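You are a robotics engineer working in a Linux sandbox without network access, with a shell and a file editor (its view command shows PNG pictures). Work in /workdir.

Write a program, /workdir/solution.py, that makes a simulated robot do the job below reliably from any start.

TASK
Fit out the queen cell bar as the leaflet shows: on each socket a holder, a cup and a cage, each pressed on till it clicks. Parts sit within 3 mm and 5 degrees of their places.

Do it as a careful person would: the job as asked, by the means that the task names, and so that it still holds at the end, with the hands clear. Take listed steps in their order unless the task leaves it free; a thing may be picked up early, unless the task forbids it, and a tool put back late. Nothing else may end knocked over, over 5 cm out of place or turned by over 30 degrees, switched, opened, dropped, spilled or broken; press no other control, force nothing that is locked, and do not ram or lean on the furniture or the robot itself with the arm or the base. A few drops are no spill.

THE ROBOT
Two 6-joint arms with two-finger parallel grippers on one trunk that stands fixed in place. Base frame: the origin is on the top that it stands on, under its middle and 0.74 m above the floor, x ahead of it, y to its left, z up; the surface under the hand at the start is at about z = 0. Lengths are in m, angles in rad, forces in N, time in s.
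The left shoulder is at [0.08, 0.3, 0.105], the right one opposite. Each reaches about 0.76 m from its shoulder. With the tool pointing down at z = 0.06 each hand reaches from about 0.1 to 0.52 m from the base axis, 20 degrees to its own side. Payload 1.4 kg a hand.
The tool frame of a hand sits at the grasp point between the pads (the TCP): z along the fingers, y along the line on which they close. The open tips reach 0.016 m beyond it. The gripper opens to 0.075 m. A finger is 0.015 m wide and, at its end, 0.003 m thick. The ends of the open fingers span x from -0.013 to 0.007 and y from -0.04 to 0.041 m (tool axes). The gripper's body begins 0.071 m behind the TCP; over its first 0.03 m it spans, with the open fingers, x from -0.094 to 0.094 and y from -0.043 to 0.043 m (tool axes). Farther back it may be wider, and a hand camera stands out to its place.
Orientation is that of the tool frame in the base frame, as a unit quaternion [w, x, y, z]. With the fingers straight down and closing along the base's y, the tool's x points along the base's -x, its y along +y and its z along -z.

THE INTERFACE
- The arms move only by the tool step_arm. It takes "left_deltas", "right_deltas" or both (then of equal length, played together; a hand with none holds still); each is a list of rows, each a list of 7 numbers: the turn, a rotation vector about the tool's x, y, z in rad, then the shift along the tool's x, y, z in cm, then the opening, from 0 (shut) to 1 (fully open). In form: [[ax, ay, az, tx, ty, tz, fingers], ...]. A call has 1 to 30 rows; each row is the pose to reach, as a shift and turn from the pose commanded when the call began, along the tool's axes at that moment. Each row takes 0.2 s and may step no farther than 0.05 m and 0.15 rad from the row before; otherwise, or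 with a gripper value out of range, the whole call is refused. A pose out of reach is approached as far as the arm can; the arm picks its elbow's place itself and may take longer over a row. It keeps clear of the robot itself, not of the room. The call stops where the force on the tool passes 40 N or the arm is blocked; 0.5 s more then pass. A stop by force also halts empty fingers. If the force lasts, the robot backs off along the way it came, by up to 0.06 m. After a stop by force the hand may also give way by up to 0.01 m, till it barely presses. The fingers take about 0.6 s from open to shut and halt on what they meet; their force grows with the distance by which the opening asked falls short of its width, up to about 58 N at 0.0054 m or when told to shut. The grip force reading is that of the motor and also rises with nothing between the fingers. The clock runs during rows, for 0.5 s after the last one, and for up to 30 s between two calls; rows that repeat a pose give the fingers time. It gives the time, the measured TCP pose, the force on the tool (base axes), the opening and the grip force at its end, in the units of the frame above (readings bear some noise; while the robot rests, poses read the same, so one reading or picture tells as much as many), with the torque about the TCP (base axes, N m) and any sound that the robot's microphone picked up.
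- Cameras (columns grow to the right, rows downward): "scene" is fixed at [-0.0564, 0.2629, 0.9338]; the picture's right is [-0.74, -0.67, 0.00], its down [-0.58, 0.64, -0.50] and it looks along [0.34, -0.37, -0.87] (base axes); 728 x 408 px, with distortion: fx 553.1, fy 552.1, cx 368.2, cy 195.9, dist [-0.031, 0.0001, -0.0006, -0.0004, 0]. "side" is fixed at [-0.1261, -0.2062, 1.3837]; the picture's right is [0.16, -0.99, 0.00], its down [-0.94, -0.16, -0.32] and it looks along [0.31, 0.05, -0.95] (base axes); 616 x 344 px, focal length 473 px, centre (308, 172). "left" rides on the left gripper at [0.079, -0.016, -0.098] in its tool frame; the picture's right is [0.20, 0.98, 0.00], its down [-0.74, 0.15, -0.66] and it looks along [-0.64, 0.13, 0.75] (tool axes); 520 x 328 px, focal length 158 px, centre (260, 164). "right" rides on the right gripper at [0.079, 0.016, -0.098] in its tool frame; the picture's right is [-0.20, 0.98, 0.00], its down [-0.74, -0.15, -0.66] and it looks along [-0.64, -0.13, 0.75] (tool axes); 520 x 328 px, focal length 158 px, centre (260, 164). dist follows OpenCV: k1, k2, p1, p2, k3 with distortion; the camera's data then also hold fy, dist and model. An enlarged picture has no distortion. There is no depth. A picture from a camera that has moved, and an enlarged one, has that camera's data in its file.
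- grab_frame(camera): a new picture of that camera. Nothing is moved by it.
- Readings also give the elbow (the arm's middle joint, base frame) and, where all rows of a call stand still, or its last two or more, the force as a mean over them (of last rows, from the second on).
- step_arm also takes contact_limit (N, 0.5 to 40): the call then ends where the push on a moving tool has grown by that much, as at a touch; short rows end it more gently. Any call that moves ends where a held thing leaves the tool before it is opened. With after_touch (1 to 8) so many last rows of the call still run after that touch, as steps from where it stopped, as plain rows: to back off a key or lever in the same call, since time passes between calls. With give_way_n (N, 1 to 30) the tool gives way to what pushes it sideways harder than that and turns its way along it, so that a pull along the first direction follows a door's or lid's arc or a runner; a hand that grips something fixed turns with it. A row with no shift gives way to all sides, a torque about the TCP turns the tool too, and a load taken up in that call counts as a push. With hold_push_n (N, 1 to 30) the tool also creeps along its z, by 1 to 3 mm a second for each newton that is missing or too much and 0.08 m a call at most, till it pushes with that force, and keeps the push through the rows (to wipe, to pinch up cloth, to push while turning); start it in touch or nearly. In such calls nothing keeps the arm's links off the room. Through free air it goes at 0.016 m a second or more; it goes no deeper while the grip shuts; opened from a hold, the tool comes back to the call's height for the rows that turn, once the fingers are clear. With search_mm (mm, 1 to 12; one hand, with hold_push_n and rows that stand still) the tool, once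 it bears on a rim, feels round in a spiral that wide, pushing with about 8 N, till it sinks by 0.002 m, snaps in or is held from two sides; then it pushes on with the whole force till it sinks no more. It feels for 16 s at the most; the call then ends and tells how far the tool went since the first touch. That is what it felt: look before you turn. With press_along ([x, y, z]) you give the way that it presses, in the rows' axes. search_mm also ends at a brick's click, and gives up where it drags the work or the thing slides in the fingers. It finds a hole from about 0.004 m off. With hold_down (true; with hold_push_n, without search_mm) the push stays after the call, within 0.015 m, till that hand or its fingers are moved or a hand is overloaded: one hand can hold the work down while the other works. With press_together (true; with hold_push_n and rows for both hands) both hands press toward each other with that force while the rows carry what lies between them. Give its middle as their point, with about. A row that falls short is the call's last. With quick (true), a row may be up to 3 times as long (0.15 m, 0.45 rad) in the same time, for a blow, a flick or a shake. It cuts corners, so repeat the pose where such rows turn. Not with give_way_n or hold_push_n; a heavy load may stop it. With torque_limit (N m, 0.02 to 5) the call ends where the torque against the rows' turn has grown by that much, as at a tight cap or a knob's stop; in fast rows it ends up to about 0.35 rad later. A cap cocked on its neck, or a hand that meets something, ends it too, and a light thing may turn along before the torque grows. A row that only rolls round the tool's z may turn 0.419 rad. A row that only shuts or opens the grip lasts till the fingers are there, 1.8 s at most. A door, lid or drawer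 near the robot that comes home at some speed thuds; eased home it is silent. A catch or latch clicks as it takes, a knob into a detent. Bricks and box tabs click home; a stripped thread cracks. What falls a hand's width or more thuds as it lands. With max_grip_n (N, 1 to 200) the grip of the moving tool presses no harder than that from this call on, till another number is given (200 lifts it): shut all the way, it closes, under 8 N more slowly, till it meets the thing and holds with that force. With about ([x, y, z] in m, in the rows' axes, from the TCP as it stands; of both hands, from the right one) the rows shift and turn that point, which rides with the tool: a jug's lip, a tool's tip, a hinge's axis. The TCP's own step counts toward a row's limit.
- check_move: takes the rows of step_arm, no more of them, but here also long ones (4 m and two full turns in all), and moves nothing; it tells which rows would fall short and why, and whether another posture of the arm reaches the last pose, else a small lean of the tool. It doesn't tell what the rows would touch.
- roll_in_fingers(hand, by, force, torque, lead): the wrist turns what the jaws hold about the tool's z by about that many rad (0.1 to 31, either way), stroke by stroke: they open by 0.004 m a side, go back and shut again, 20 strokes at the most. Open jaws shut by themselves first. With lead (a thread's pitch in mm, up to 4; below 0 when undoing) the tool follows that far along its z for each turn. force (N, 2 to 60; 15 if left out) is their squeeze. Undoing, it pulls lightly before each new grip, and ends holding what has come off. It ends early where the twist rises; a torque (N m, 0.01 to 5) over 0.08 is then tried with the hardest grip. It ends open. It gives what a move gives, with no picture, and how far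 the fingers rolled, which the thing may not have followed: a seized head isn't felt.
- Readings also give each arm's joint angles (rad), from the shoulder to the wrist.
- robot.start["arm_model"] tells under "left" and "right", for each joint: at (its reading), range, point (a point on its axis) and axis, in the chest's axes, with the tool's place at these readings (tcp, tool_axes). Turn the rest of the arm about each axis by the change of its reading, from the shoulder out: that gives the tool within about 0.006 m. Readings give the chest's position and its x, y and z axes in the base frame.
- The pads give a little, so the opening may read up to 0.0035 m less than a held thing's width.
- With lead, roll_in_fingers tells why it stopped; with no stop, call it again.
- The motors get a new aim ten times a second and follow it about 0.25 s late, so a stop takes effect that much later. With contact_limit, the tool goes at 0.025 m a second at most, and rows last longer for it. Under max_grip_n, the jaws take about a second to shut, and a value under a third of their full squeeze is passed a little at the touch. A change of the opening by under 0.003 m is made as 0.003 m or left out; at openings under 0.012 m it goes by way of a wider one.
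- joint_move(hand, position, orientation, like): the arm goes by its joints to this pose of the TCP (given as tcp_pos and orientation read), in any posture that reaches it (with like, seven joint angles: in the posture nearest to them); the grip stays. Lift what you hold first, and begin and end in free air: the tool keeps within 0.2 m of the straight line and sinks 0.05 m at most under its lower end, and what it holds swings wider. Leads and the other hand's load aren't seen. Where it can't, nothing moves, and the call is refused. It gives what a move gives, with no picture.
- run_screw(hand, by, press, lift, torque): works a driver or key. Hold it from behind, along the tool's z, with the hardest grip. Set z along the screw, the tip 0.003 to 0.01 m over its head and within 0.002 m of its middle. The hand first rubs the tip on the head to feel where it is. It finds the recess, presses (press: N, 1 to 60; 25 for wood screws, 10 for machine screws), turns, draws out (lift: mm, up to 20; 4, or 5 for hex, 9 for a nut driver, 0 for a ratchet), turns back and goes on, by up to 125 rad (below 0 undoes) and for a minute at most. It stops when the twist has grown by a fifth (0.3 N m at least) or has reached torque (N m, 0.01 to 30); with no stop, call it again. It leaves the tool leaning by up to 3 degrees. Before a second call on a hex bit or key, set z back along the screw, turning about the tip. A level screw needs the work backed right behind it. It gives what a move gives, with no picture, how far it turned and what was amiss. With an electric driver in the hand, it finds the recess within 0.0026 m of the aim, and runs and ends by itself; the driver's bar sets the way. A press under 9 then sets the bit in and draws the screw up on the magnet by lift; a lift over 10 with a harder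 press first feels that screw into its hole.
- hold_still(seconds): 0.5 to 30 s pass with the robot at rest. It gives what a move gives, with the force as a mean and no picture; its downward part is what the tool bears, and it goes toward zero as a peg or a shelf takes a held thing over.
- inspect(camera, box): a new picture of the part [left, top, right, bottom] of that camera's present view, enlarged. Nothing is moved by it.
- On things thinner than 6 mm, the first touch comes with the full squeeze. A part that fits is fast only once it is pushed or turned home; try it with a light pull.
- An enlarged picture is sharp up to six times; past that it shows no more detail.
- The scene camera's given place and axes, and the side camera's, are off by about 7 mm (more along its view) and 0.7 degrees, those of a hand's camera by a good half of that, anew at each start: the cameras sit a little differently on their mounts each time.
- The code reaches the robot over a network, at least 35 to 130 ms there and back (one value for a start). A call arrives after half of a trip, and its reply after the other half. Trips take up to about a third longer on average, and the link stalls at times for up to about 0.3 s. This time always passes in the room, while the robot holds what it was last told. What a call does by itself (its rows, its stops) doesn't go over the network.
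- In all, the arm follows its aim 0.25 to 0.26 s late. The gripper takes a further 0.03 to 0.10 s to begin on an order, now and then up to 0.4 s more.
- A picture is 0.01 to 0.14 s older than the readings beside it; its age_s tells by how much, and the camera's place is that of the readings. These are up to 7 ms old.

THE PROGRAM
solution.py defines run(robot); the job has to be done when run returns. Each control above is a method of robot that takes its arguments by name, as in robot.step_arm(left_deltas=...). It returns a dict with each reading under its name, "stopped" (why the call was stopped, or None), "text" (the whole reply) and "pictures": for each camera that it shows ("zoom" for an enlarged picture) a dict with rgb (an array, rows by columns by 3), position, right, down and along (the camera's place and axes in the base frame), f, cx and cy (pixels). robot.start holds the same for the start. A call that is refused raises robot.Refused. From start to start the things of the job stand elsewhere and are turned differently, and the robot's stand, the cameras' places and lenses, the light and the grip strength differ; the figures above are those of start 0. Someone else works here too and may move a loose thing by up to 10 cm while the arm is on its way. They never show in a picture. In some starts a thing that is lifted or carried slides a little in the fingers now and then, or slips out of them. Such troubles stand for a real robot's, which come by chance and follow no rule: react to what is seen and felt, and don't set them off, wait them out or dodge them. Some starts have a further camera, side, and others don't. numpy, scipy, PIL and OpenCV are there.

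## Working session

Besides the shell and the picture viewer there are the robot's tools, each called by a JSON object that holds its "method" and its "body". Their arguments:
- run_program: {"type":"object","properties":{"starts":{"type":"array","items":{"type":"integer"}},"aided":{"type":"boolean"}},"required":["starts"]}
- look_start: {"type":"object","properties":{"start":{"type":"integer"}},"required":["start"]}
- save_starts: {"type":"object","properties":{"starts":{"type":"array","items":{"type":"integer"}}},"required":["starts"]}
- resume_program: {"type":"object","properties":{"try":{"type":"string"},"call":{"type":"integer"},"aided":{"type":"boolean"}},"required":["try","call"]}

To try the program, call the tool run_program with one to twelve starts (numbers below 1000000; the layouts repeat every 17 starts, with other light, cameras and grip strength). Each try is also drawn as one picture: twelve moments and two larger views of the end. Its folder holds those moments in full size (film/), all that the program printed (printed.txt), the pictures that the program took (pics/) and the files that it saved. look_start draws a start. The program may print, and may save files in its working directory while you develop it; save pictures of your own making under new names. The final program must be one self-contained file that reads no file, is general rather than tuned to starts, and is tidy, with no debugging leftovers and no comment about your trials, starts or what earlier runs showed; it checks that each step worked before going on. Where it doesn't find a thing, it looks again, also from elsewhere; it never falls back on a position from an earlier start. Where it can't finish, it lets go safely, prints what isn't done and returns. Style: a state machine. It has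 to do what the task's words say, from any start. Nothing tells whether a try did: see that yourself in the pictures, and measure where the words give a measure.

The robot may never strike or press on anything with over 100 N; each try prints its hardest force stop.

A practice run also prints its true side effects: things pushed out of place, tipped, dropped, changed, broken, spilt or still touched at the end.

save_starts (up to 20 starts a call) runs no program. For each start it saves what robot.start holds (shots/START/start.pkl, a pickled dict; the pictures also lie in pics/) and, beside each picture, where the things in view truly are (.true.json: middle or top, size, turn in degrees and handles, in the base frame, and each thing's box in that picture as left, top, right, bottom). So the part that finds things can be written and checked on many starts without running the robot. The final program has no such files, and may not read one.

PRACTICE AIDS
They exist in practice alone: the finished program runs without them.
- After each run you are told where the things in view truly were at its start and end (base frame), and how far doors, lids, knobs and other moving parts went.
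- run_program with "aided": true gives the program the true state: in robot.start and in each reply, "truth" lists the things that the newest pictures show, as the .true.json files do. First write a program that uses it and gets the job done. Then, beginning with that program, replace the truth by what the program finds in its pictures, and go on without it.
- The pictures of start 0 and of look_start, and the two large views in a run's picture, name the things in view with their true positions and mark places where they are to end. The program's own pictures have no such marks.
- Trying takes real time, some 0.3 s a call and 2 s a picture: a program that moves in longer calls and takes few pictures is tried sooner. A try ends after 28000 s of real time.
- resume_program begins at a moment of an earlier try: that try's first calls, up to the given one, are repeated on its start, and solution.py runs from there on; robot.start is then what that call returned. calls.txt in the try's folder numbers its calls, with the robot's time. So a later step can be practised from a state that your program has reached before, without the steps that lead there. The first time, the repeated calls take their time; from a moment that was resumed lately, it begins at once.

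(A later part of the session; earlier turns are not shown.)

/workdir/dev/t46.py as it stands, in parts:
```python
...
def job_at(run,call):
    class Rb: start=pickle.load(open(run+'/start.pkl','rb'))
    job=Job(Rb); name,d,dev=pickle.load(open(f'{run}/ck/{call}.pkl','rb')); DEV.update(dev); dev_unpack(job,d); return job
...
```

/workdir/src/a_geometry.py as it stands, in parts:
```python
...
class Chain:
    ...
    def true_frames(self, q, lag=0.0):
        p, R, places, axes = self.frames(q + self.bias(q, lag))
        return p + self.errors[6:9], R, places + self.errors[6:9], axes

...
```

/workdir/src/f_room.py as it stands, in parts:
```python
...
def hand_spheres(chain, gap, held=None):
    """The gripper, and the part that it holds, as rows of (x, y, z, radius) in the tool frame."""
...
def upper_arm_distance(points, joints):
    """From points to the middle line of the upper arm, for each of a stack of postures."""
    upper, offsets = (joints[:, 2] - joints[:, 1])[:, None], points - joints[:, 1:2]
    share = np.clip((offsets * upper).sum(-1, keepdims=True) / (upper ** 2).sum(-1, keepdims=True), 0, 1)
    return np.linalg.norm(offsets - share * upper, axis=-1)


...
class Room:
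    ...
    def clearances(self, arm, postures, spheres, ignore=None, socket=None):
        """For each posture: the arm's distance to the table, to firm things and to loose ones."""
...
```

```bash
cd /workdir; cat src/g_planner.py; sed -n 1,219p src/a_geometry.py
```

```text
# ---------------------------------------------------------------- choosing picks and puts

BEARINGS = np.arange(24) * np.pi / 12
TILTS = np.radians([0, 15, -15, 30, -28, 44, -38])
TURNING_TILT = TILTS[5]      # a part taken like this is stood up by tilting the tool the other way
HOVER, SOCKET_HOVER = 0.045, 0.03


class Stance:
    """A pose of one arm's tool that is approached from rise above it."""

    def __init__(self, arm=None, p=None, R=None, gap=None, rise=None, cost=np.inf, socket=None):
        self.arm, self.p, self.R, self.gap, self.rise, self.cost, self.socket = arm, p, R, gap, rise, cost, socket

    def hover(self):
        return self.arm.chain.readings_for(self.arm.above(self.p, self.R, self.rise), self.R)

    def is_clear(self, leeway=0.0):
        return self.arm.clear_of_body(self.p, self.R, self.rise, leeway)


def headroom(held, R):
    """How far the tool must rise for its fingertips to be well over the part that they are on."""
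    return max(HOVER, R[2] @ (held.centre - TIP * [0, 0, 1]) + held.kind.lowest(R @ held.axis) + 0.025)


def grasp_point(kind, centre, axis, R, gap, offset, drop):
    """Where the TCP goes to take a part with the tool's axes at R.

    The grip lies offset nearer to the camera's side than the usual one, and drop lower.
    """
    x, y = R[..., 0], R[..., 1]
    down = unit(y * y[..., 2:] - UP)
    slope = (down * x).sum(-1)
    pad = np.interp(slope, [-0.57, 0, 0.57], [-0.004, 0.0005, 0.006])
    corner = np.maximum((0.007 - pad) * slope, (-0.005 - pad) * slope)
    lying = np.minimum(kind.radius - kind.tips[1], kind.radius - 0.0005 - (gap / 2 + 0.002) * np.abs(y[..., 2]))
    depth = np.where(is_standing(axis), kind.length / 2 - kind.tips[0], lying) - corner
    shift = unit(np.cross(UP, y)) * np.asarray(offset)[..., None] - UP * drop
    return centre + shift + down * depth[..., None] - x * pad[..., None] - R[..., 2] * 0.0165


def tilt_for(held, pitch):
    """The tool's tilt at which a held part leans by pitch from upright toward the camera."""
    return wrapped(pitch - np.arctan2(held.axis[0], -held.axis[2]))


class Planner:
    """Finds the cheapest next move for one kind of part, in the room as it is now.

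    A part goes onto its socket from a standing start, so one that lies is first stood up on a
    free spot; one that can't be stood up as it lies is first laid down another way.
    """

    STEP = 3.0       # what one more pick and put costs

    def __init__(self, room, kind, shunned, tries):
        self.room, self.kind, self.shunned = room, kind, shunned
        self.gap = 2 * kind.radius + 0.012
        self.sockets = np.flatnonzero(room.filled == KINDS.index(kind))
        self.reluctance = 8 * self.STEP * (tries[self.sockets] - tries[self.sockets].min())
        grid = np.mgrid[0.11:0.48:0.028, -0.62:0.62:0.028, 0.008:0.009].reshape(3, -1).T
        space = np.minimum(*room.distances(grid, room.fixtures(room.arms[0], None)))
        self.spots = grid[space > 0.022 + kind.length / 3] * [1, 1, 0]
        self.detour = 2.0 * np.linalg.norm(self.spots[:, None] - room.sockets[self.sockets], axis=-1).min(1)

    def rate(self, arm, p, R, gap, rise, ignore=None, socket=None, watched=None):
        """The cost of each of these poses, from what it comes near and how well the watched point shows.

        It is infinite where the pose can't be taken.
        """
        postures = arm.chain.readings_for(np.array([p, arm.above(p, R, rise)]), R)
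        slack = (arm.chain.slack(postures) + [[0.0], [0.02]]).min(0)
        cost, reached = np.full(len(p), np.inf), slack > 0.035
        spheres = hand_spheres(arm.chain, gap)
        table, firm, loose = self.room.clearances(arm, postures[0, reached], spheres, ignore, socket)
        cost[reached] = (ramp(slack[reached], 0.2, 0.03) + 1.5 * ramp(firm, 0.02, 0) + ramp(loose, 0.007, 0)
                         + 8 * ramp(loose, 0, -0.006) + np.where((table > -0.001) & (firm > 0) & (loose > -0.008), 0, np.inf))
        if watched is not None:
            reached = cost < np.inf
            targets = np.broadcast_to(watched, p.shape)[reached]
            cost[reached] += 4 * self.STEP * self.room.hiddenness(arm, postures[0, reached], targets, ignore, socket)
        for other, posture, barred in self.shunned:
            if other is arm:
                distance = np.linalg.norm(postures[1, reached] - posture, axis=1)
                cost[reached] += (np.where(distance < 0.07, np.inf, np.exp(-(distance / 0.3) ** 2)) if barred
                                  else 3 * np.exp(-(distance / 0.2) ** 2))
        return cost

    def insertion(self, arm, held):
        """The best way to press a held part onto a socket that the robot finds clear of its body."""
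        tilt, best = tilt_for(held, 0.0), Stance()
        if not TILTS.min() - 0.1 < tilt < TILTS.max() or abs(held.axis[1]) > 0.1:
            return best
        bearings = np.arange(48) * np.pi / 24
        R = tool_axes(bearings, tilt)
        seats = [self.room.part_on(socket, self.kind) for socket in self.sockets]
        costs = np.array([self.rate(arm, seat.centre - R @ held.centre, R, self.gap, SOCKET_HOVER, socket=socket,
                                    watched=seat.ends[0] + UP * 0.012) for socket, seat in zip(self.sockets, seats)])
        costs += 0.6 * np.abs(heading(bearings) @ self.room.bar_axes[:, 0]) + 12 * max(abs(tilt) - 0.07, 0)
        costs += self.reluctance[:, None]
        for i, k in zip(*np.unravel_index(np.argsort(costs, axis=None), costs.shape)):
            if costs[i, k] >= best.cost:
                break
            stance = Stance(arm, seats[i].centre - R[k] @ held.centre, R[k], self.gap, SOCKET_HOVER, costs[i, k], self.sockets[i])
            if not stance.is_clear(0.004):
                stance.cost += self.STEP if stance.is_clear(0.001) else np.inf
            best = min(best, stance, key=lambda stance: stance.cost)
        if self.kind is CAGE and best.cost < np.inf:      # it may have to be tried on every socket
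            best.cost += np.clip(costs.min(1)[self.reluctance == 0] - best.cost, 0, self.STEP).mean()
        return best

    def grip(self, axis, tilt, offset, drop):
        """How a part sits in the tool that takes it so."""
        part, R = Part(self.kind, np.zeros(3), axis), tool_axes(0.0, tilt)
        return part.in_tool(grasp_point(self.kind, part.centre, axis, R, self.gap, offset, drop), R)

    def over_spots(self, arm, held, tilt, spots, picking=True):
        """Poses, by spot and bearing, in which a held part rests on the table; and their costs."""
        R = tool_axes(BEARINGS, tilt)
        p = spots[:, None] + UP * self.kind.lowest(R[0] @ held.axis) - R @ held.centre
        spheres = hand_spheres(arm.chain, held.opening)
        short = max(0.0, (spheres[:, 3] - spheres[:, :3] @ R[0, 2]).max() - p[0, 0, 2])
        p[..., 2] += short
        watched = (p + R @ held.centre).reshape(-1, 3) if picking else None
        cost = self.rate(arm, p.reshape(-1, 3), np.tile(R, (len(spots), 1, 1)), held.opening, headroom(held, R[0]), watched=watched)
        return p, R, cost.reshape(p.shape[:2]) + (150 * short if short < 0.007 else np.inf)

    @cached_property
    def from_standing(self):
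        """What it costs to fit a part that stands on each spot."""
        costs, tilts = [], np.tile(TILTS, len(self.kind.drops))
        grips = [self.grip(UP, tilt, 0.0, drop) for drop in self.kind.drops for tilt in TILTS]
        for arm in self.room.arms:
            fits = np.array([self.insertion(arm, grip).cost for grip in grips]) + np.arange(len(grips)) // len(TILTS)
            picks = {k: self.over_spots(arm, grips[k], tilts[k], self.spots)[2].min(1) + abs(tilts[k])
                     for k in np.argsort(fits)[:1 if fits[0] < 2 else 3] if fits[k] < np.inf}
            if picks:
                costs.append(np.min([pick + fits[k] for k, pick in picks.items()], 0))
                if 0 not in picks:
                    costs.append(self.over_spots(arm, grips[0], 0.0, self.spots)[2].min(1) + self.STEP + costs[-1].min())
        return np.min(costs + [np.full(len(self.spots), np.inf)], 0) + self.detour

    @cached_property
    def from_lying(self):
        """The same for a part that lies on each spot with its top toward each bearing."""
        grip = self.grip(heading(0.0), TURNING_TILT, self.kind.offsets[0], 0.0)
        return np.min([self.over_spots(arm, grip, TURNING_TILT, self.spots)[2] + TURNING_TILT
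                       + self.standing_up(arm, grip).cost for arm in self.room.arms], 0) + self.detour[:, None]

    def best_spot(self, arm, held, tilt, ahead):
        """The best put on the table at this tilt, given the cost ahead by spot and bearing."""
        best, order = Stance(), np.argsort(ahead.min(1))
        for first in range(0, len(order), 30):
            spots = order[first:first + 30]
            if ahead[spots[0]].min() + self.STEP + 0.3 >= best.cost:
                break
            p, R, cost = self.over_spots(arm, held, tilt, self.spots[spots], picking=False)
            cost += ahead[spots] + self.STEP
            spot, bearing = np.unravel_index(cost.argmin(), cost.shape)
            if cost.min() < best.cost:
                best = Stance(arm, p[spot, bearing], R[bearing], held.opening, headroom(held, R[0]), cost.min())
        return best

    def standing_tilt(self, held):
        """The tilt at which to stand a held part on the table, and how far from upright it is then."""
        tilt = np.clip(tilt_for(held, 0.0), self.kind.least_tilt, TURNING_TILT)
        return tilt, angle_between(tool_axes(0.0, tilt) @ held.axis, UP)

    def standing_up(self, arm, held):
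        tilt, lean = self.standing_tilt(held)
        if lean > self.kind.most_lean:
            return Stance()
        return self.best_spot(arm, held, tilt, self.from_standing[:, None] + 3 * lean)

    def laying_down(self, arm, held):
        tilts = np.radians(np.arange(-38, 45, 2))
        slopes = np.abs((tool_axes(0.0, tilts) @ held.axis)[:, 2])
        k = np.argmin(slopes + 0.02 * np.abs(tilts))
        if slopes[k] > 0.45:
            return Stance()
        axis = tool_axes(0.0, tilts[k]) @ held.axis
        turn = int(np.rint(np.arctan2(axis[1], axis[0]) / BEARINGS[1]))
        return self.best_spot(arm, held, tilts[k], np.roll(self.from_lying, -turn, 1))

    def put(self, arm, held, may_insert=True):
        """The best place for a held part; its cost includes all that is still to do with the part."""
        best = self.insertion(arm, held) if may_insert else Stance()
        for steps, way in enumerate((self.standing_up, self.laying_down), 1):
            if best.cost > steps * self.STEP and len(self.spots):
                best = min(best, way(arm, held), key=lambda stance: stance.cost)
        return best

    def families(self, part):
        """The kinds of grip on a part, as (extra cost, bearings, leans, width, offset, drop).

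        The dear ones are for tight places: off the middle of the pads, by the two faces, or by one end.
        """
        kind, toward, width = self.kind, np.arctan2(part.axis[1], part.axis[0]), 2 * self.kind.radius
        asides = (0.0035, -0.0035) if kind is CUP else ()
        if is_standing(part.axis):
            return ([(k, BEARINGS, [0.0], width, 0.0, drop) for k, drop in enumerate(kind.drops)]
                    + [(2.0, BEARINGS, [0.0], width, aside, 0.0) for aside in asides])
        leans, across = np.radians([0, 10, -10, 18, -18]), [toward + np.pi / 2, toward - np.pi / 2]
        families = [(0.6 * (k > 0), [toward + turn], leans, width, offset, 0.0)
                    for turn in (0, np.pi) for k, offset in enumerate(kind.offsets)]
        families.append((1.5 if kind is CUP else 3.0, across, [0.0], kind.length + width * abs(part.axis[2]), 0.0, 0.0))
        for aside in asides:
            families.append((2.0, across, [0.0], kind.length, aside, 0.0))
            families += [(3.0, toward + turn + np.array([0, 0.35, -0.35]), leans, width, 1.85 * aside, 0.0) for turn in (0, np.pi)]
        return sorted(families, key=lambda family: family[0])

    def grasps(self, arm, part):
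        """The ways in which an arm can take a part, the cheapest for each way of holding it."""
        kind, toward, stances = self.kind, np.arctan2(part.axis[1], part.axis[0]), []
        for extra, bearings, leans, width, offset, drop in self.families(part):
            if extra > 1 and any(stance.cost < extra for stance in stances):
                break
            bearing, lean, tilt = (a.ravel() for a in np.meshgrid(bearings, leans, TILTS))
            R = Rotation.from_rotvec(np.outer(lean, part.axis)).as_matrix() @ tool_axes(bearing, tilt)
            offsets = offset * ((tilt > 0.6) | (kind is CAGE or extra > 0))
            for gap, narrow in ((min(width + 0.012, Arm.FULL_GAP), 0.0), (min(width + 0.006, Arm.FULL_GAP), 0.7)):
                p = grasp_point(kind, part.centre, part.axis, R, gap, offsets, drop)
                rise = headroom(part.in_tool(p[0], R[0]), R[0])
                cost = self.rate(arm, p, R, gap, rise, ignore=part, watched=part.centre)
                cost += np.maximum(tilt, -2 * tilt) + (lean * 0.06 / kind.radius) ** 2
                if not is_standing(part.axis):
                    cost += 2 * np.abs(np.sin(2 * (bearing - toward)))
                    cost += self.STEP * ramp(tilt, 0, -0.5) * (part.evidence < 0.3)     # only an end shows which is its top
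                for k in np.arange(len(TILTS)) + len(TILTS) * cost.reshape(-1, len(TILTS)).argmin(0):
                    if cost[k] < np.inf:
                        stances.append(Stance(arm, p[k], R[k], gap, rise, cost[k] + extra + narrow))
        return stances

    def least_ahead(self, held):
        """A lower bound on what put() costs."""
        tilt, lean = self.standing_tilt(held)
        if lean > self.kind.most_lean:
            return 2 * self.STEP + 1.2
        return min(12 * max(abs(tilt) + lean - 0.07, 0), self.STEP + 0.3 + 3 * lean)

    def pick(self, parts, active):
        """(part, stance) of the best pick, or None; the arm that is out already is preferred."""
        options = []
        for part in parts:
            for arm in self.room.arms:
                for stance in self.grasps(arm, part):
                    stance.cost += 0.5 * (arm is not active) + np.linalg.norm(stance.p - arm.pose()[0])
                    held = part.in_tool(stance.p, stance.R).between_pads()
                    options.append((stance.cost + self.least_ahead(held), part, stance, held))
        best, least, known = None, np.inf, {}
        for bound, part, stance, held in sorted(options, key=lambda option: option[0]):
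            if bound + 0.5 > least:
                break
            key = (stance.arm.side, *np.rint(held.axis * 8), np.rint(held.centre @ held.axis / 0.008))
            if key not in known:
                known[key] = self.put(stance.arm, held).cost
            if stance.cost + known[key] < least:
                best, least = (part, stance), stance.cost + known[key]
        return best
import copy
from collections import Counter
from contextlib import suppress
from functools import cached_property

import cv2
import numpy as np
from scipy import ndimage
from scipy.spatial.transform import Rotation

UP = np.array([0.0, 0.0, 1.0])
TOOL_DOWN = np.diag([-1.0, 1.0, -1.0])
RANDOM = np.random.default_rng(1)


# ---------------------------------------------------------------- geometry

def unit(v):
    v = np.asarray(v, float)
    return v / (np.linalg.norm(v, axis=-1, keepdims=True) + 1e-12)


def skew(v):
    return np.array([[0, -v[2], v[1]], [v[2], 0, -v[0]], [-v[1], v[0], 0]], float)


def rot(v):
    """Rotation matrix of a rotation vector."""
    return cv2.Rodrigues(np.asarray(v, float))[0]


def rotvec(R):
    return Rotation.from_matrix(R).as_rotvec()


def heading(angle):
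    return np.stack([np.cos(angle), np.sin(angle), 0.0 * angle], -1)


def wrapped(angle):
    return (angle + np.pi) % (2 * np.pi) - np.pi


def angle_between(a, b):
    return float(np.arccos(np.clip(np.dot(unit(a), unit(b)), -1, 1)))


def turn_onto(a, b):
    """The shortest rotation that takes direction a to direction b."""
    return rot(unit(np.cross(a, b)) * angle_between(a, b))


def is_standing(axis):
    return np.abs(axis[..., 2]) > 0.8


def frame_of(axis):
    """Axes (columns) with z along axis, and x as nearly upward as it can be."""
    x = UP if abs(axis[2]) < 0.95 else np.array([1.0, 0.0, 0.0])
    x = unit(x - axis * (x @ axis))
    return np.column_stack([x, np.cross(axis, x), axis])


def spun(angle, axis):
    """Rotations by an array of angles about axis 0 (x), 1 (y) or 2 (z)."""
    angle = np.asarray(angle, float)
    R = np.zeros(angle.shape + (3, 3))
    i, j = (axis + 1) % 3, (axis + 2) % 3
    R[..., axis, axis] = 1
    R[..., i, i] = R[..., j, j] = np.cos(angle)
    R[..., j, i] = np.sin(angle)
    R[..., i, j] = -R[..., j, i]
    return R


def applied(R, v):
    return (R @ np.asarray(v)[..., None])[..., 0]


def tool_axes(bearing, tilt):
    """A downward tool whose camera lies toward bearing; a positive tilt lowers the camera."""
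    return spun(np.asarray(bearing) - np.pi, 2) @ spun(-np.asarray(tilt), 1) @ TOOL_DOWN


class Chain:
    """One arm's kinematics, and the model of where it truly is at given readings.

    The arm turns about the vertical, pitches at shoulder, elbow and wrist, then leans and rolls
    the tool. Its links are complex numbers (outward + i * upward) in the plane of the arm.
    Joint angles and poses may come as stacks.
    """

    JOINTS = [0, 1, 3, 4, 5, 6]
    GIVE = np.radians([0.0, 0.06, 0.1, 0.35, 0.45, 0.0])     # rad per N m of gravity load
    PLAY = np.radians([0.09, 0.04, 0.04, 0.08, 0.08, 0.06])  # half the backlash
    # Errors: joint offsets, shift of the base, turn of the camera about the fingertips, give.
    SPREAD = np.r_[0.015, 0.03, 0.04, 0.04, 0.04, 0.04, [0.012] * 3, [0.007] * 3,
                   1e-6, 0.0007, 0.001, 0.003, 0.003, 1e-6]

    def __init__(self, model, chest, picture):
        at, axes = np.array(model["at"])[self.JOINTS], np.array(model["axis"])[self.JOINTS]
        points, tcp = np.array(model["point"])[self.JOINTS] + chest, np.array(model["tcp"]) + chest
        self.low, self.high = np.array(model["range"])[self.JOINTS].T
        self.low[2] = 0.45                   # the elbow stays bent
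        self.base = points[0] * [1, 1, 0]
        self.sign = np.sign(axes[0, 2])      # the left arm is the right one's mirror image
        wrist = points[5] + axes[5] * (axes[5] @ (points[4] - points[5]))
        corners = np.vstack([points[1:4], wrist]) - self.base
        corners = corners @ heading(self.sign * at[0]) + 1j * corners[:, 2]
        self.shoulder, self.links = corners[0], np.diff(corners) * np.exp(1j * np.cumsum(at[1:4]))
        self.offset = np.zeros(3)
        tool = self.frames(at)[1]
        self.offset = tool.T @ (tcp - wrist)
        self.errors = np.zeros(len(self.SPREAD))
        place, camera = camera_of(picture)
        self.given_mount = (tool.T @ (place - tcp), tool.T @ camera)
        self.mount_shift = np.zeros(3)

    def frames(self, q):
        """TCP, tool axes, and the place and axis of each joint."""
        pitches = np.cumsum(q[..., 1:4], -1)
        corners = self.shoulder + np.cumsum(self.links * np.exp(-1j * pitches), -1)
        corners = np.concatenate([0 * corners[..., :1], 0 * corners[..., :1] + self.shoulder,
                                  corners, corners[..., 2:]], -1)
        places = self.base + heading(self.sign * q[..., :1]) * corners.real[..., None] + UP * corners.imag[..., None]
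        pitched = spun(self.sign * q[..., 0], 2) @ spun(pitches[..., 2] - np.pi, 1)
        R = pitched @ spun(self.sign * (np.pi / 2 - q[..., 4]), 0) @ spun(-self.sign * q[..., 5], 2) @ TOOL_DOWN
        across = pitched[..., 1]
        axes = np.stack([0 * across + self.sign * UP, across, across, across,
                         -self.sign * pitched[..., 0], self.sign * R[..., 2]], -2)
        return places[..., 5, :] + R @ self.offset, R, places, axes

    def solve(self, p, R):
        """Joint angles that give a pose; NaN where it is too far."""
        wrist = p - R @ self.offset - self.base
        turn = np.arctan2(wrist[..., 1], wrist[..., 0])
        M = spun(-turn, 2) @ R @ TOOL_DOWN
        pitch = np.arctan2(M[..., 0, 2], M[..., 2, 2]) + np.pi
        upper, fore, hand = self.links
        span = (np.hypot(wrist[..., 0], wrist[..., 1]) + 1j * wrist[..., 2]
                - self.shoulder - hand * np.exp(-1j * pitch))
        cosine = (np.abs(span) ** 2 - abs(upper) ** 2 - abs(fore) ** 2) / (2 * abs(upper * fore))
        elbow = np.arccos(np.where(np.abs(cosine) <= 1, cosine, np.nan)) + np.angle(fore / upper)
        shoulder = np.angle((upper + fore * np.exp(-1j * elbow)) * np.conj(span))
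        return np.stack([self.sign * turn, shoulder, elbow, wrapped(pitch - shoulder - elbow),
                         np.pi / 2 + self.sign * np.arcsin(np.clip(M[..., 1, 2], -1, 1)),
                         -self.sign * np.arctan2(M[..., 1, 0], M[..., 1, 1])], -1)

    def slack(self, q):
        """How far the nearest joint is from its stop; -1 for a pose out of reach."""
        return np.nan_to_num(np.minimum(q - self.low, self.high - q).min(-1), nan=-1.0)

    def jacobian(self, q, point):
        """Motion and turn of a point of the room, carried by the tool, for each joint."""
        _, _, places, axes = self.frames(q + self.bias(q))
        return np.vstack([np.cross(axes, point - self.errors[6:9] - places).T, axes.T])

    def gravity_load(self, q):
        _, R, P, axes = self.frames(q)
        masses = [(1, 1.4, (P[..., 1, :] + P[..., 2, :]) / 2), (2, 1.0, (P[..., 2, :] + P[..., 3, :]) / 2),
                  (3, 0.8, P[..., 4, :]), (5, 0.7, P[..., 5, :] + 0.075 * R[..., 2])]
        load = np.zeros(q.shape)
        for last, mass, centre in masses:
            arm = centre[..., None, :] - P
            load -= 9.8 * mass * (np.arange(6) <= last) * (axes[..., 0] * arm[..., 1] - axes[..., 1] * arm[..., 0])
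        return load

    def bias(self, q, lag=0.0):
        """True joint angles less the readings; lag is the way each joint last moved."""
        return self.errors[:6] + (self.GIVE + self.errors[12:]) * self.gravity_load(q) - self.PLAY * lag

    def true_frames(self, q, lag=0.0):
        p, R, places, axes = self.frames(q + self.bias(q, lag))
        return p + self.errors[6:9], R, places + self.errors[6:9], axes

    def pose(self, q, lag=0.0):
        return self.true_frames(q, lag)[:2]

    def readings_for(self, p, R):
        """The readings at which the tool truly has this pose."""
        true = self.solve(p - self.errors[6:9], R)
        return true - self.bias(true - self.errors[:6])

    def mount(self):
        """The camera's place and axes in the tool frame."""
        turn = rot(self.errors[9:12])
        return TIP + turn @ (self.given_mount[0] + self.mount_shift - TIP), turn @ self.given_mount[1]

    def readings_of(self, picture, near):
        """The joint readings behind a picture's camera data, which has more digits."""
        place, axes = camera_of(picture)
        R = axes @ self.given_mount[1].T
        q = self.solve(place - R @ self.given_mount[0], R)
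        return q if np.abs(q - near).max() < 0.02 else near


def camera_of(picture):
    axes = np.column_stack([picture["right"], picture["down"], picture["along"]])
    return np.array(picture["position"], float), Rotation.from_matrix(axes).as_matrix()


# The gripper, in the tool frame. The pads meet in the plane y = 0.
TIP = np.array([0.007, 0.0, 0.016])


def finger_back(z):
    return np.interp(z, [-0.064, -0.053, -0.026, 0.0165], [-0.097, -0.07, -0.046, -0.005])


def finger_thickness(z):
    return np.interp(z, [-0.064, -0.036, -0.0103, 0.015], [0.025, 0.018, 0.00765, 0.00326])


def in_fingers(points, gap, margin):
    """Which points (tool frame) lie in the fingers or in the body behind them."""
    x, y, z = points[..., 0], np.abs(points[..., 1]), points[..., 2]
    finger = ((z < 0.0165 + margin) & (x > finger_back(z) - 1.4 * margin) & (y > gap / 2 - margin)
              & (y < gap / 2 + finger_thickness(z) + margin))
    return (x < 0.007 + margin) & (z > -0.2) & (finger | ((z < -0.06) & (y < 0.05)))
```

```bash
cd /workdir; ls runs/034_start30 | head -20; sed -n 974,995p runs/034_start30/calls.txt | cut -c1-400; grep -n "" runs/034_start30/shifts.txt | sed -n 1,3p; cat dev/trace.py | head -120
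```

```text
calls.txt
ck
dbg
film
film.png
log.txt
pics
printed.txt
shifts.txt
solution.py
start.pkl
survey120.pkl
974 862.4 s joint_move
975 863.7 s joint_move
976 864.9 s hold_still
977 865.3 s check_move
978 865.5 s check_move
979 865.6 s check_move
980 865.7 s check_move
981 865.8 s check_move
982 866.3 s check_move
983 867.5 s step_arm
984 868.4 s joint_move
985 869.6 s joint_move
986 870.9 s joint_move
987 871.7 s joint_move
988 872.8 s hold_still
989 874.0 s step_arm
990 874.9 s joint_move
991 876.0 s hold_still
992 876.9 s joint_move
993 878.0 s hold_still
994 879.1 s check_move
995 880.4 s step_arm
1:0 2 0.0090 0.4520 1.2880 1.4190 1.5590 0.0070 0.0090 0.4520 1.2880 1.4190 1.5590 0.0070 -0.0091 -0.4758 0.4220 0.0364 0.0118 -0.0071 -0.0030 -0.0490 1.7140 1.4640 1.5730 0.0000 -0.0081 -0.0367 1.7257 1.4674 1.5848 -0.0121
2:0 9 -0.0030 -0.0450 1.7160 1.4640 1.5760 0.0000 -0.0081 -0.0367 1.7257 1.4674 1.5848 -0.0121 0.0000 0.0212 -0.0060 -0.0086 -0.0052 0.0000 -0.0030 -0.0210 1.7140 1.4610 1.5690 0.0000 -0.0060 -0.0109 1.6942 1.4434 1.5568 -0.0072
3:0 15 -0.0034 -0.0218 1.7144 1.4599 1.5687 -0.0003 -0.0060 -0.0109 1.6942 1.4434 1.5568 -0.0072 0.1843 0.4088 -0.3133 0.0000 0.2880 -0.2112 0.1880 0.3940 1.4080 1.4450 1.8570 -0.2090 0.1889 0.4050 1.3842 1.4500 1.8706 -0.2236


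# ======== dev only
import os, pickle, time, resource, traceback
np.set_printoptions(precision=2, suppress=True, linewidth=220)
DEV = dict(calls=0, truth=None, n=0, offset=np.zeros(3), t0=time.time(), time=0)
def trace(*a): print(*[('%.4f' % x if isinstance(x, float) else x) for x in a], file=open('log.txt', 'a'))
def dev_call(arm, control, reply, heard):
    DEV['calls'] += 1; DEV['time'] = reply.get('time_s', DEV['time'])
    if reply.get('truth'): DEV['truth'] = reply['truth']; DEV['truth_call'] = DEV['calls']
    if heard or reply.get('stopped'): trace('  *', control, heard, reply.get('stopped'), reply.get(arm.side + '_force') if reply.get('stopped') else '')
def dev_shift(arm, start, change):
    print(int(arm.side == 'left'), DEV['calls'], *['%.4f' % x for x in np.r_[start[0], start[1], change, arm.q, arm.aim]], file=open('shifts.txt', 'a'))
def dev_truth(kind, near):
    T = [t for t in DEV['truth'] or [] if t['name'].endswith(kind.name)]
    if not T: return None
    t = min(T, key=lambda t: np.linalg.norm(np.array(t['centre']) - DEV['offset'] - near))
    return np.array(t['centre']), t['tilt']
def dev_tr(kind, near):
    t = dev_truth(kind, near)
    return '' if t is None else 'TRUE-est %s tilt %d' % ((t[0] - DEV['offset'] - near) * 1e3, t[1])
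def dev_state(job, state):
    if DEV['calls'] > CAP and state.__name__ == 'choose': job.visits['choose'] = 1000
    trace('[%s] call %d t %.0f cpu %.0f mem %.0f filled %s' % (state.__name__, DEV['calls'], DEV['time'], time.process_time(), resource.getrusage(0).ru_maxrss / 1e3, job.room.filled))
    if state.__name__ in ('choose',):
        os.makedirs('ck', exist_ok=True)
        pickle.dump((state.__name__, dev_pack(job), DEV), open('ck/%d.pkl' % DEV['calls'], 'wb'))
def dev_part(p): return p and (p.kind.name, p.centre, p.axis, p.evidence, p.tries)
def dev_unpart(p):
    q = Part({k.name: k for k in KINDS}[p[0]], *p[1:4]); q.tries = p[4].copy(); return q
def dev_pack(job):
    arms = [{k: (v.__dict__ if k == 'chain' else v) for k, v in a.__dict__.items() if k not in ('robot', 'lens', 'other')} for a in job.arms]
    return dict(arms=arms, arm=job.arms.index(job.arm), bar=job.bar and (job.bar.centre, job.bar.axes), free=None if job.free is None else np.packbits(job.free >= 0.5),
                loose=[dev_part(p) for p in job.room.loose], filled=job.room.filled, held=dev_part(job.held), retake=job.retake,
                shunned=[(job.arms.index(a), q, b) for a, q, b in job.shunned], searched=job.searched, visits=job.visits)
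def dev_unpack(job, d):
    KN = {k.name: k for k in KINDS}
    for a, x in zip(job.arms, d['arms']):
        x = dict(x); a.chain.__dict__.update(x.pop('chain')); a.__dict__.update(x)
        if a.trail[1].max() < .05: a.trail = {1: np.ones(6), -1: np.ones(6)}
    job.arm = job.arms[d['arm']]
    class B: centre, axes = d['bar']
    job.bar = B; job.free = np.unpackbits(d['free']).reshape(Plan.SHAPE).astype(np.float32)
    job.room.loose = [dev_unpart(p) for p in d['loose']]; job.room.filled = d['filled'].copy()
    job.held = d['held'] and dev_unpart(d['held']); job.retake = d.get('retake')
    job.shunned = [(job.arms[i], q, b) for i, q, b in d['shunned']]; job.searched = d['searched']; job.visits = d['visits']
    job.room.chart(job.free, job.bar)
def dev_view(v): return dict(pixels=cv2.imencode('.png', v.pixels)[1], white=v.white, f=v.f, centre=v.centre, q=v.q, lag=v.lag, gap=v.gap, side='right' if v.chain.given_mount[0][1] > 0 else 'left')
def dev_save(name, job, views):
    pickle.dump((dev_pack(job), [dev_view(v) for v in views]), open('%s%d.pkl' % (name, DEV['calls']), 'wb'))
def dev_survey(job):
    r = job.arm.robot.inspect(camera='scene', box=[0, 0, 728, 408]); DEV['calls'] += 1
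    DEV['truth'] = r.get('truth')
    if DEV['truth'] and not DEV['offset'].any():
        for _ in range(2): DEV['offset'] = DEV['offset'] + np.median([dev_truth(p.kind, p.centre)[0] - DEV['offset'] - p.centre for p in job.room.loose], 0) * [1, 1, 0]
    c = job.bar.centre + DEV['offset']
    DEV['bar'] = np.array([np.rint((c[0] - .135) / .05) * .05 + .135, np.rint((c[1] + .23) / .05) * .05 - .23, .024])
    trace('bar', job.bar.centre * 1e3, 'offset', DEV['offset'] * 1e3, 'true', DEV['bar'] * 1e3, Counter(p.kind.name for p in job.room.loose))
    for p in job.room.loose: trace('   ', p.kind.name, p.centre * 1e3, p.axis, 'ev %.2f' % p.evidence, dev_tr(p.kind, p.centre))
def dev_desc(st):
    x = st.R[:, 0]; y = st.R[:, 1]; b = np.cross(UP, y)
    return '%s p%s b%.0f t%.0f l%.0f g%.0f c%.1f s%s' % (st.arm.side[0], np.rint(st.p * 1e3), np.degrees(np.arctan2(b[1], b[0])) % 360, -np.degrees(np.arcsin(x[2])), np.degrees(np.arcsin(y[2])), st.gap * 1e3, st.cost, st.socket)
def dev_plan(job, part): trace('  PLAN', part.kind.name, part.centre * 1e3, part.axis, dev_desc(job.stance))
def dev_pic(job, tag, view, shape, centre, axes, blockers=(), extra=None):
    DEV['n'] += 1; os.makedirs('dbg', exist_ok=True)
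    name = shape and (shape.name if not isinstance(shape, Bar) else int(np.argmin(np.abs(Bar.SOCKETS - shape.origin))))
    d = dev_view(view); d.pop('pixels'); d['call'] = DEV['shot'].get(id(view), DEV['calls'])
    pickle.dump(dict(tag=tag, view=d, shape=name, centre=centre, axes=axes, blockers=[dev_part(b) for b in blockers], extra=extra, truth=DEV['truth'], offset=DEV['offset']), open('dbg/%04d.pkl' % DEV['n'], 'wb'))
    cv2.imwrite('dbg/%04d.png' % DEV['n'], view.pixels[:, :, ::-1])
    return '#%d' % DEV['n']
DEV['shot'] = {}
def dev_fit(job, tag, view, fit, blockers=()):
    n = dev_pic(job, tag, view, fit.shape, fit.centre, fit.axes, blockers)
    if tag == 'site': return trace('  site', n, 'sup %.2f n %d' % (fit.support, fit.count), fit.centre * 1e3, np.degrees(rotvec(fit.axes @ job.room.bar_axes.T)))
    c, a = view.tool.T @ (fit.centre - view.tcp), view.tool.T @ fit.axis
    trace('  ' + tag, n, 'sup %.2f n %d' % (fit.support, fit.count), fit.centre * 1e3, 'tool', c * 1e3, 'gamma %.1f side %.1f' % (np.degrees(np.arctan2(a[0], -a[2])), np.degrees(a[1])), 'gap %.1f' % (view.gap * 1e3), dev_tr(fit.shape, fit.centre))
def dev_pose(job):
    p = job.held.in_room(*job.arm.pose()); return p.centre, frame_of(p.axis)
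def dev_held(job, view):
    c, a = dev_pose(job); n = dev_pic(job, 'held', view, job.held.kind, c, a)
    trace('  held', n, 'like %.2f second %.2f slide %.1f' % tuple(DEV_H), 'swing %.2f %.2f %.1f' % tuple(DEV_S) if job.held.kind is CAGE else '', 'RETAKE' if job.retake else '', 'gap %.1f' % (view.gap * 1e3), dev_tr(job.held.kind, c))
def dev_seen(job, view, part, seen):
    p = seen or part
    n = dev_pic(job, 'seen' if seen else 'UNSEEN', view, p.kind, p.centre, frame_of(p.axis), extra=dev_part(part))
    face = DEV_H
    trace('  seen' if seen else '  UNSEEN', n, p.centre * 1e3, 'moved', (p.centre - part.centre) * 1e3, 'turned %.0f' % np.degrees(angle_between(p.axis, part.axis)), 'ev %.2f was %.2f' % (p.evidence, part.evidence), 'face', np.array(face), dev_tr(p.kind, p.centre))
def dev_miss(job, tag, miss, kind=None):
    kind = kind or job.held.kind
    seat = DEV['bar'] + job.room.bar_axes[:, 0].round() * Bar.SOCKETS[job.stance.socket] + UP * (kind.seat - Bar.TOP)
    t = dev_truth(kind, seat - DEV['offset'])
    est = ''
    if job.held:
        h = job.held.in_room(*job.arm.pose()); est = 'centre %s tilt %.1f' % ((h.centre - job.seat(kind) - UP * kind.length / 2) * 1e3, np.degrees(angle_between(h.axis, job.site[1][:, 2])))
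    trace('  >' + tag, kind.name, 'miss', miss * 1e3, est, 'cam', job.arm.pose()[1][:2, 0], '' if t is None else 'TRUE %s tilt %d' % ((t[0] - seat) * 1e3, t[1]))
def dev_look(job, tag):
    if not LOOK and tag not in ('on rim', 'no click'): return
    site = job.site; m = job.off_seat()
    job.measure_site(0.002)
    dev_miss(job, tag + ' by readings %s' % (m * 1e3), job.off_seat())
    job.site = site
LOOK = False
CAP = 5000
RESUME = None
def run(robot):
    if RESUME:
        robot.start = pickle.load(open(os.path.dirname(RESUME) + '/../start.pkl', 'rb'))
    else:
        pickle.dump(robot.start, open('start.pkl', 'wb'))
    job = Job(robot)
    try:
        if RESUME:
            name, d, dev = pickle.load(open(RESUME, 'rb')); DEV.update(dev); dev_unpack(job, d)
            job.survey = getattr(job, name)
        job.work()
    except Exception:
        trace(traceback.format_exc()); raise
    trace('END', job.room.filled, dict(job.visits), 'calls', DEV['calls'], 'real %.0f' % (time.time() - DEV['t0']))
    print('END', job.room.filled, dict(job.visits))
```

```bash
cd /workdir; awk '$2>=968 && $2<=1000' runs/034_start30/shifts.txt; cat dev/t46.py; cat dev/t67.py; ls runs/034_start30/ck | sort -n | sed -n 15,30p; ls runs/034_start30/film
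```

```text
1 968 1.3120 0.4890 1.6180 0.6860 1.5080 -0.1990 1.3120 0.4900 1.6180 0.6840 1.5060 -0.1990 0.0000 0.0000 -0.0383 0.0490 0.0000 0.0000 1.3120 0.4890 1.5800 0.7380 1.5060 -0.1990 1.3120 0.4896 1.5621 0.7505 1.5068 -0.1990
1 970 1.3120 0.4890 1.5800 0.7380 1.5060 -0.1990 1.3120 0.4896 1.5621 0.7505 1.5068 -0.1990 0.0000 -0.0308 -0.0266 0.0412 0.0000 -0.0024 1.3120 0.4590 1.5460 0.7870 1.5060 -0.2040 1.3120 0.4287 1.5355 0.7936 1.5065 -0.2174
1 972 1.3120 0.4590 1.5460 0.7870 1.5060 -0.2040 1.3120 0.4287 1.5355 0.7936 1.5065 -0.2174 0.0000 -0.0077 -0.0558 0.0645 0.0000 0.0060 1.3120 0.4450 1.5010 0.8410 1.5060 -0.1970 1.3120 0.4215 1.4751 0.8628 1.5063 -0.1850
1 976 0.5830 0.1780 1.5430 1.1890 1.5240 -0.1240 0.5886 0.1629 1.5577 1.2155 1.5273 -0.1029 -0.5829 -0.2017 0.1670 0.2663 0.0468 0.1241 -0.0070 -0.0280 1.7100 1.4570 1.5760 0.0000 -0.0077 -0.0397 1.7226 1.4679 1.5843 0.0126
0 991 0.5990 -0.6210 2.4980 0.8130 1.1210 -0.6140 0.5970 -0.6230 2.4990 0.8030 1.1140 -0.6200 0.0000 0.0000 -0.0280 0.0293 0.0000 0.0000 0.5970 -0.6210 2.4700 0.8410 1.1210 -0.6140 0.5978 -0.6222 2.4487 0.8572 1.1168 -0.6176
0 993 0.5970 -0.6210 2.4700 0.8410 1.1210 -0.6140 0.5978 -0.6222 2.4487 0.8572 1.1168 -0.6176 0.0000 0.0000 -0.0717 0.0700 0.0000 0.0000 0.5970 -0.6210 2.4000 0.9080 1.1210 -0.6160 0.5975 -0.6217 2.3769 0.9264 1.1185 -0.6162
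0 998 0.6560 -0.6110 2.2710 0.8850 1.1310 -0.6140 0.6646 -0.6060 2.2540 0.8670 1.1484 -0.6039 0.4709 0.5495 -0.1380 0.1774 0.4257 0.1410 1.1270 -0.0590 2.1330 1.0610 1.5590 -0.4710 1.1285 -0.0513 2.1137 1.0754 1.5707 -0.4570
from common import *
exec(open('trace.py').read().split('def run(')[0]); 
def trace(*a): print(*a)
def job_at(run,call):
    class Rb: start=pickle.load(open(run+'/start.pkl','rb'))
    job=Job(Rb); name,d,dev=pickle.load(open(f'{run}/ck/{call}.pkl','rb')); DEV.update(dev); dev_unpack(job,d); return job
if __name__=='__main__':
    run='/workdir/runs/017_start7'
    job=job_at(run,2136);arm=job.arm
    st=job.planner(job.held).put(arm,job.held,False);print(desc(st),arm.q,st.hover())
    sp=hand_spheres(arm.chain,arm.gap,job.held)
    rt=job.room.route(arm,st.hover(),sp);print(np.array(rt))
    P=np.vstack([np.linspace(a,b,8) for a,b in zip([arm.q]+rt,rt)])
    for q,c in zip(P,job.room.clearances(arm,P,sp).T): print(q,arm.chain.pose(q)[0]*1e3,c*1e3)
    j2=job_at(run,2146);print(j2.arm.q,j2.arm.pose()[0]*1e3,j2.room.clearances(j2.arm,j2.arm.q[None],sp).T*1e3)
from pics import *
def show(r,n,c0,c1):
    run=R_(r);v,d=load_pic(run,n);D=np.loadtxt(run+'/shifts.txt');D=D[(D[:,1]>=c0)&(D[:,1]<=c1)];c=d['centre']
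    print(r,'cup',c*1e3)
    for row in D:
        q0,aim0,ch,q,aim=[row[2+6*k:8+6*k] for k in range(5)]
        f=lambda q:(lambda p,R:R.T@(c-p)*1e3)(*v.chain.pose(q))
        print(int(row[1]),'from',f(q0),'goal',f(q0+ch),'got',f(q),'aim',f(aim),'change',ch*1e3,'err',(q-q0-ch)*1e3)
np.set_printoptions(precision=1,suppress=True,linewidth=250)
show('33_11',140,1165,1182);show('33_16',76,601,618)
661.pkl
734.pkl
897.pkl
972.pkl
976.pkl
993.pkl
1059.pkl
1125.pkl
1203.pkl
1242.pkl
1309.pkl
1353.pkl
1419.pkl
1420.pkl
1426.pkl
1502.pkl
00_0s.png
01_63s.png
02_179s.png
03_277s.png
04_525s.png
05_799s.png
06_1089s.png
07_1487s.png
08_2028s.png
09_2367s.png
10_2762s.png
11_3108s.png
```

View /workdir/runs/034_start30/film.png

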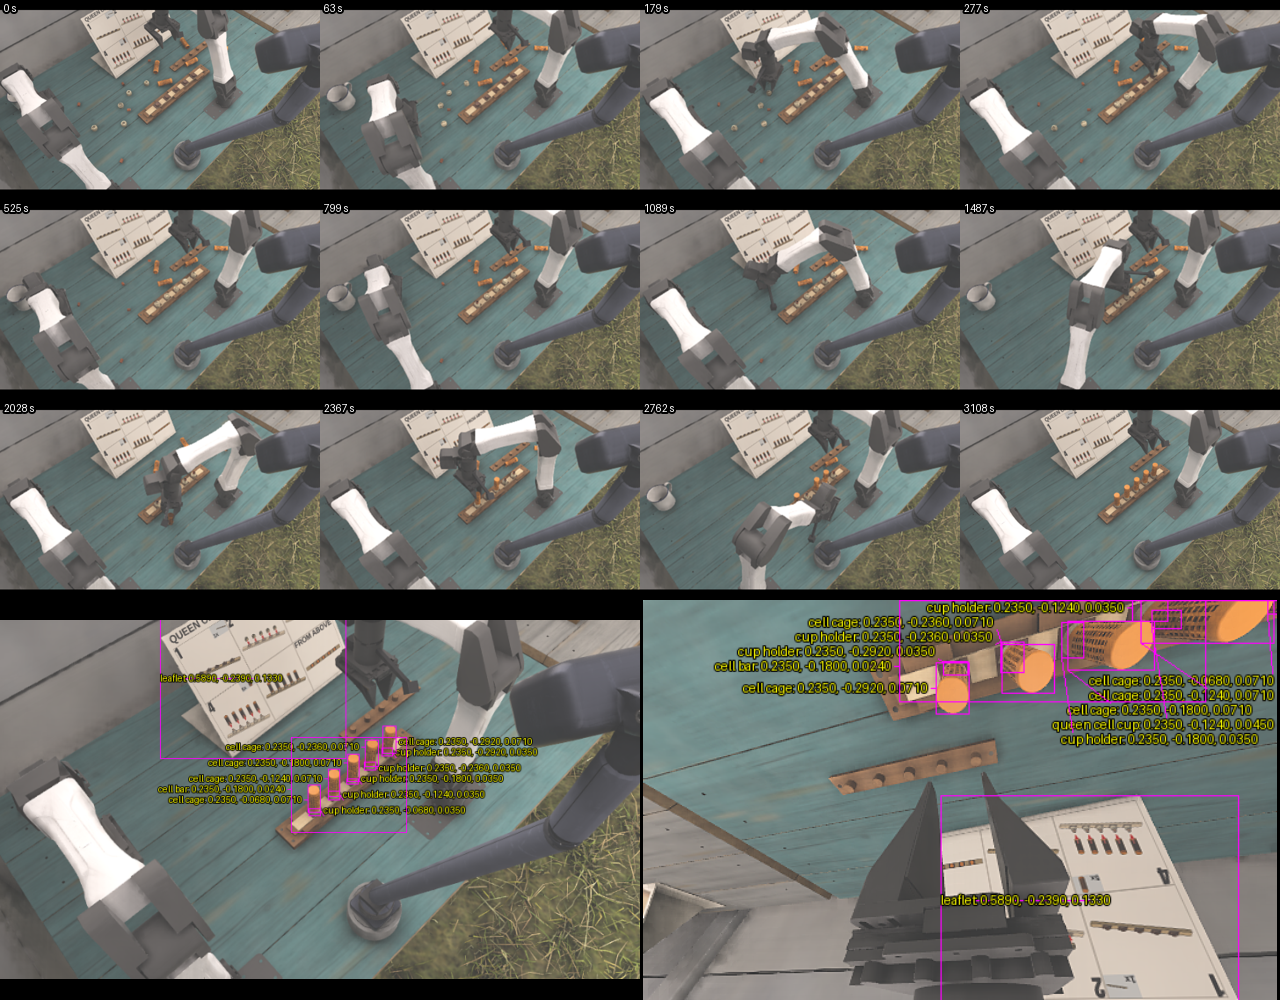

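```bash
cd /workdir/dev; cat > t71.py <<'E'
from t46 import *
np.set_printoptions(precision=3,suppress=True,linewidth=220)
run='/workdir/runs/034_start30'
job=job_at(run,976);arm=job.arm;print(arm.side,arm.q,arm.chain.low,arm.chain.high)
sp=hand_spheres(arm.chain,0.024)
q=np.array([0.599,-0.621,2.498,0.813,1.121,-0.614])
p,R,J,_=arm.chain.true_frames(q);print('tcp',p,'\n',R,'\njoints',J)
print(job.room.clearances(arm,q[None],sp).T)
H=p+sp[:,:3]@R.T
for k in (0,1,2,3,len(sp)-6,len(sp)-5,len(sp)-4,len(sp)-3,len(sp)-2,len(sp)-1): print(sp[k],H[k],'to base axis',np.hypot(*(H[k]-arm.chain.base)[:2])-sp[k,3],'upper',upper_arm_distance(H[None,k:k+1],J[None])-sp[k,3])
d=upper_arm_distance(H[None],J[None])[0]-sp[:,3];print(sp[np.argsort(d)[:5]],np.sort(d)[:5])
print([ (p.kind.name,p.centre) for p in job.room.loose]); print(job.room.sockets)
E
python3 t71.py; ls ../runs/034_start30/pics | sed -n 1,3p; ls ../runs/034_start30/pics | wc -l
```

```text
right [-0.002 -0.047  1.709  1.461  1.574 -0.002] [-2.583 -1.536  0.45  -1.536  0.035 -2.059] [3.019 2.059 3.054 1.536 3.107 2.059]
tcp [ 0.185 -0.154  0.075] 
 [[-0.262 -0.962  0.077]
 [-0.784  0.258  0.565]
 [-0.563  0.087 -0.822]] 
joints [[ 0.059 -0.3   -0.005]
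 [ 0.075 -0.289  0.1  ]
 [-0.049 -0.375  0.316]
 [ 0.158 -0.231  0.303]
 [ 0.184 -0.213  0.236]
 [ 0.184 -0.213  0.236]]
[[0.057 0.013 0.035]]
[ 0.005 -0.014  0.015  0.002] [ 0.198 -0.153  0.059] to base axis 0.1997029033919877 upper [[0.185]]
[0.005 0.014 0.015 0.002] [ 0.172 -0.146  0.061] to base axis 0.18835118048054086 upper [[0.174]]
[ 0.    -0.014  0.015  0.002] [ 0.199 -0.15   0.061] to base axis 0.20342906544866798 upper [[0.188]]
[0.    0.014 0.015 0.002] [ 0.173 -0.142  0.064] to base axis 0.19226113032023362 upper [[0.178]]
[-0.044  0.    -0.105  0.036] [ 0.188 -0.179  0.186] to base axis 0.1407943128665782 upper [[0.143]]
[-0.044  0.    -0.135  0.036] [ 0.186 -0.196  0.21 ] to base axis 0.1278319012600229 upper [[0.146]]
[-0.044  0.    -0.165  0.036] [ 0.184 -0.213  0.235] to base axis 0.11569098218817461 upper [[0.15]]
[ 0.087  0.017 -0.107  0.025] [ 0.138 -0.278  0.115] to base axis 0.05576367163633845 upper [[0.04]]
[ 0.05   0.009 -0.115  0.022] [ 0.155 -0.256  0.142] to base axis 0.08277574372392371 upper [[0.074]]
[ 0.015  0.    -0.115  0.022] [ 0.172 -0.231  0.161] to base axis 0.11007446416661715 upper [[0.106]]
[[ 0.087  0.017 -0.107  0.025]
 [ 0.05   0.009 -0.115  0.022]
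 [ 0.015  0.    -0.115  0.022]
 [-0.008  0.026 -0.092  0.018]
 [ 0.     0.036 -0.071  0.01 ]] [0.04  0.074 0.106 0.119 0.12 ]
[('cage', array([ 0.261, -0.526,  0.014])), ('cage', array([ 0.394, -0.214,  0.01 ])), ('cage', array([ 0.302, -0.18 ,  0.011])), ('cage', array([ 0.409, -0.422,  0.011])), ('cage', array([ 0.302, -0.355,  0.011])), ('cage', array([ 0.402, -0.187,  0.017])), ('cup', array([0.155, 0.188, 0.007])), ('cup', array([ 0.45 , -0.219,  0.005])), ('cup', array([ 0.43 , -0.039,  0.005])), ('cup', array([ 0.165, -0.117,  0.006]))]
[[ 0.232 -0.067  0.024]
 [ 0.232 -0.123  0.024]
 [ 0.232 -0.179  0.024]
 [ 0.232 -0.235  0.024]
 [ 0.232 -0.291  0.024]]
000_left.json
000_left.png
000_right.json
960
```

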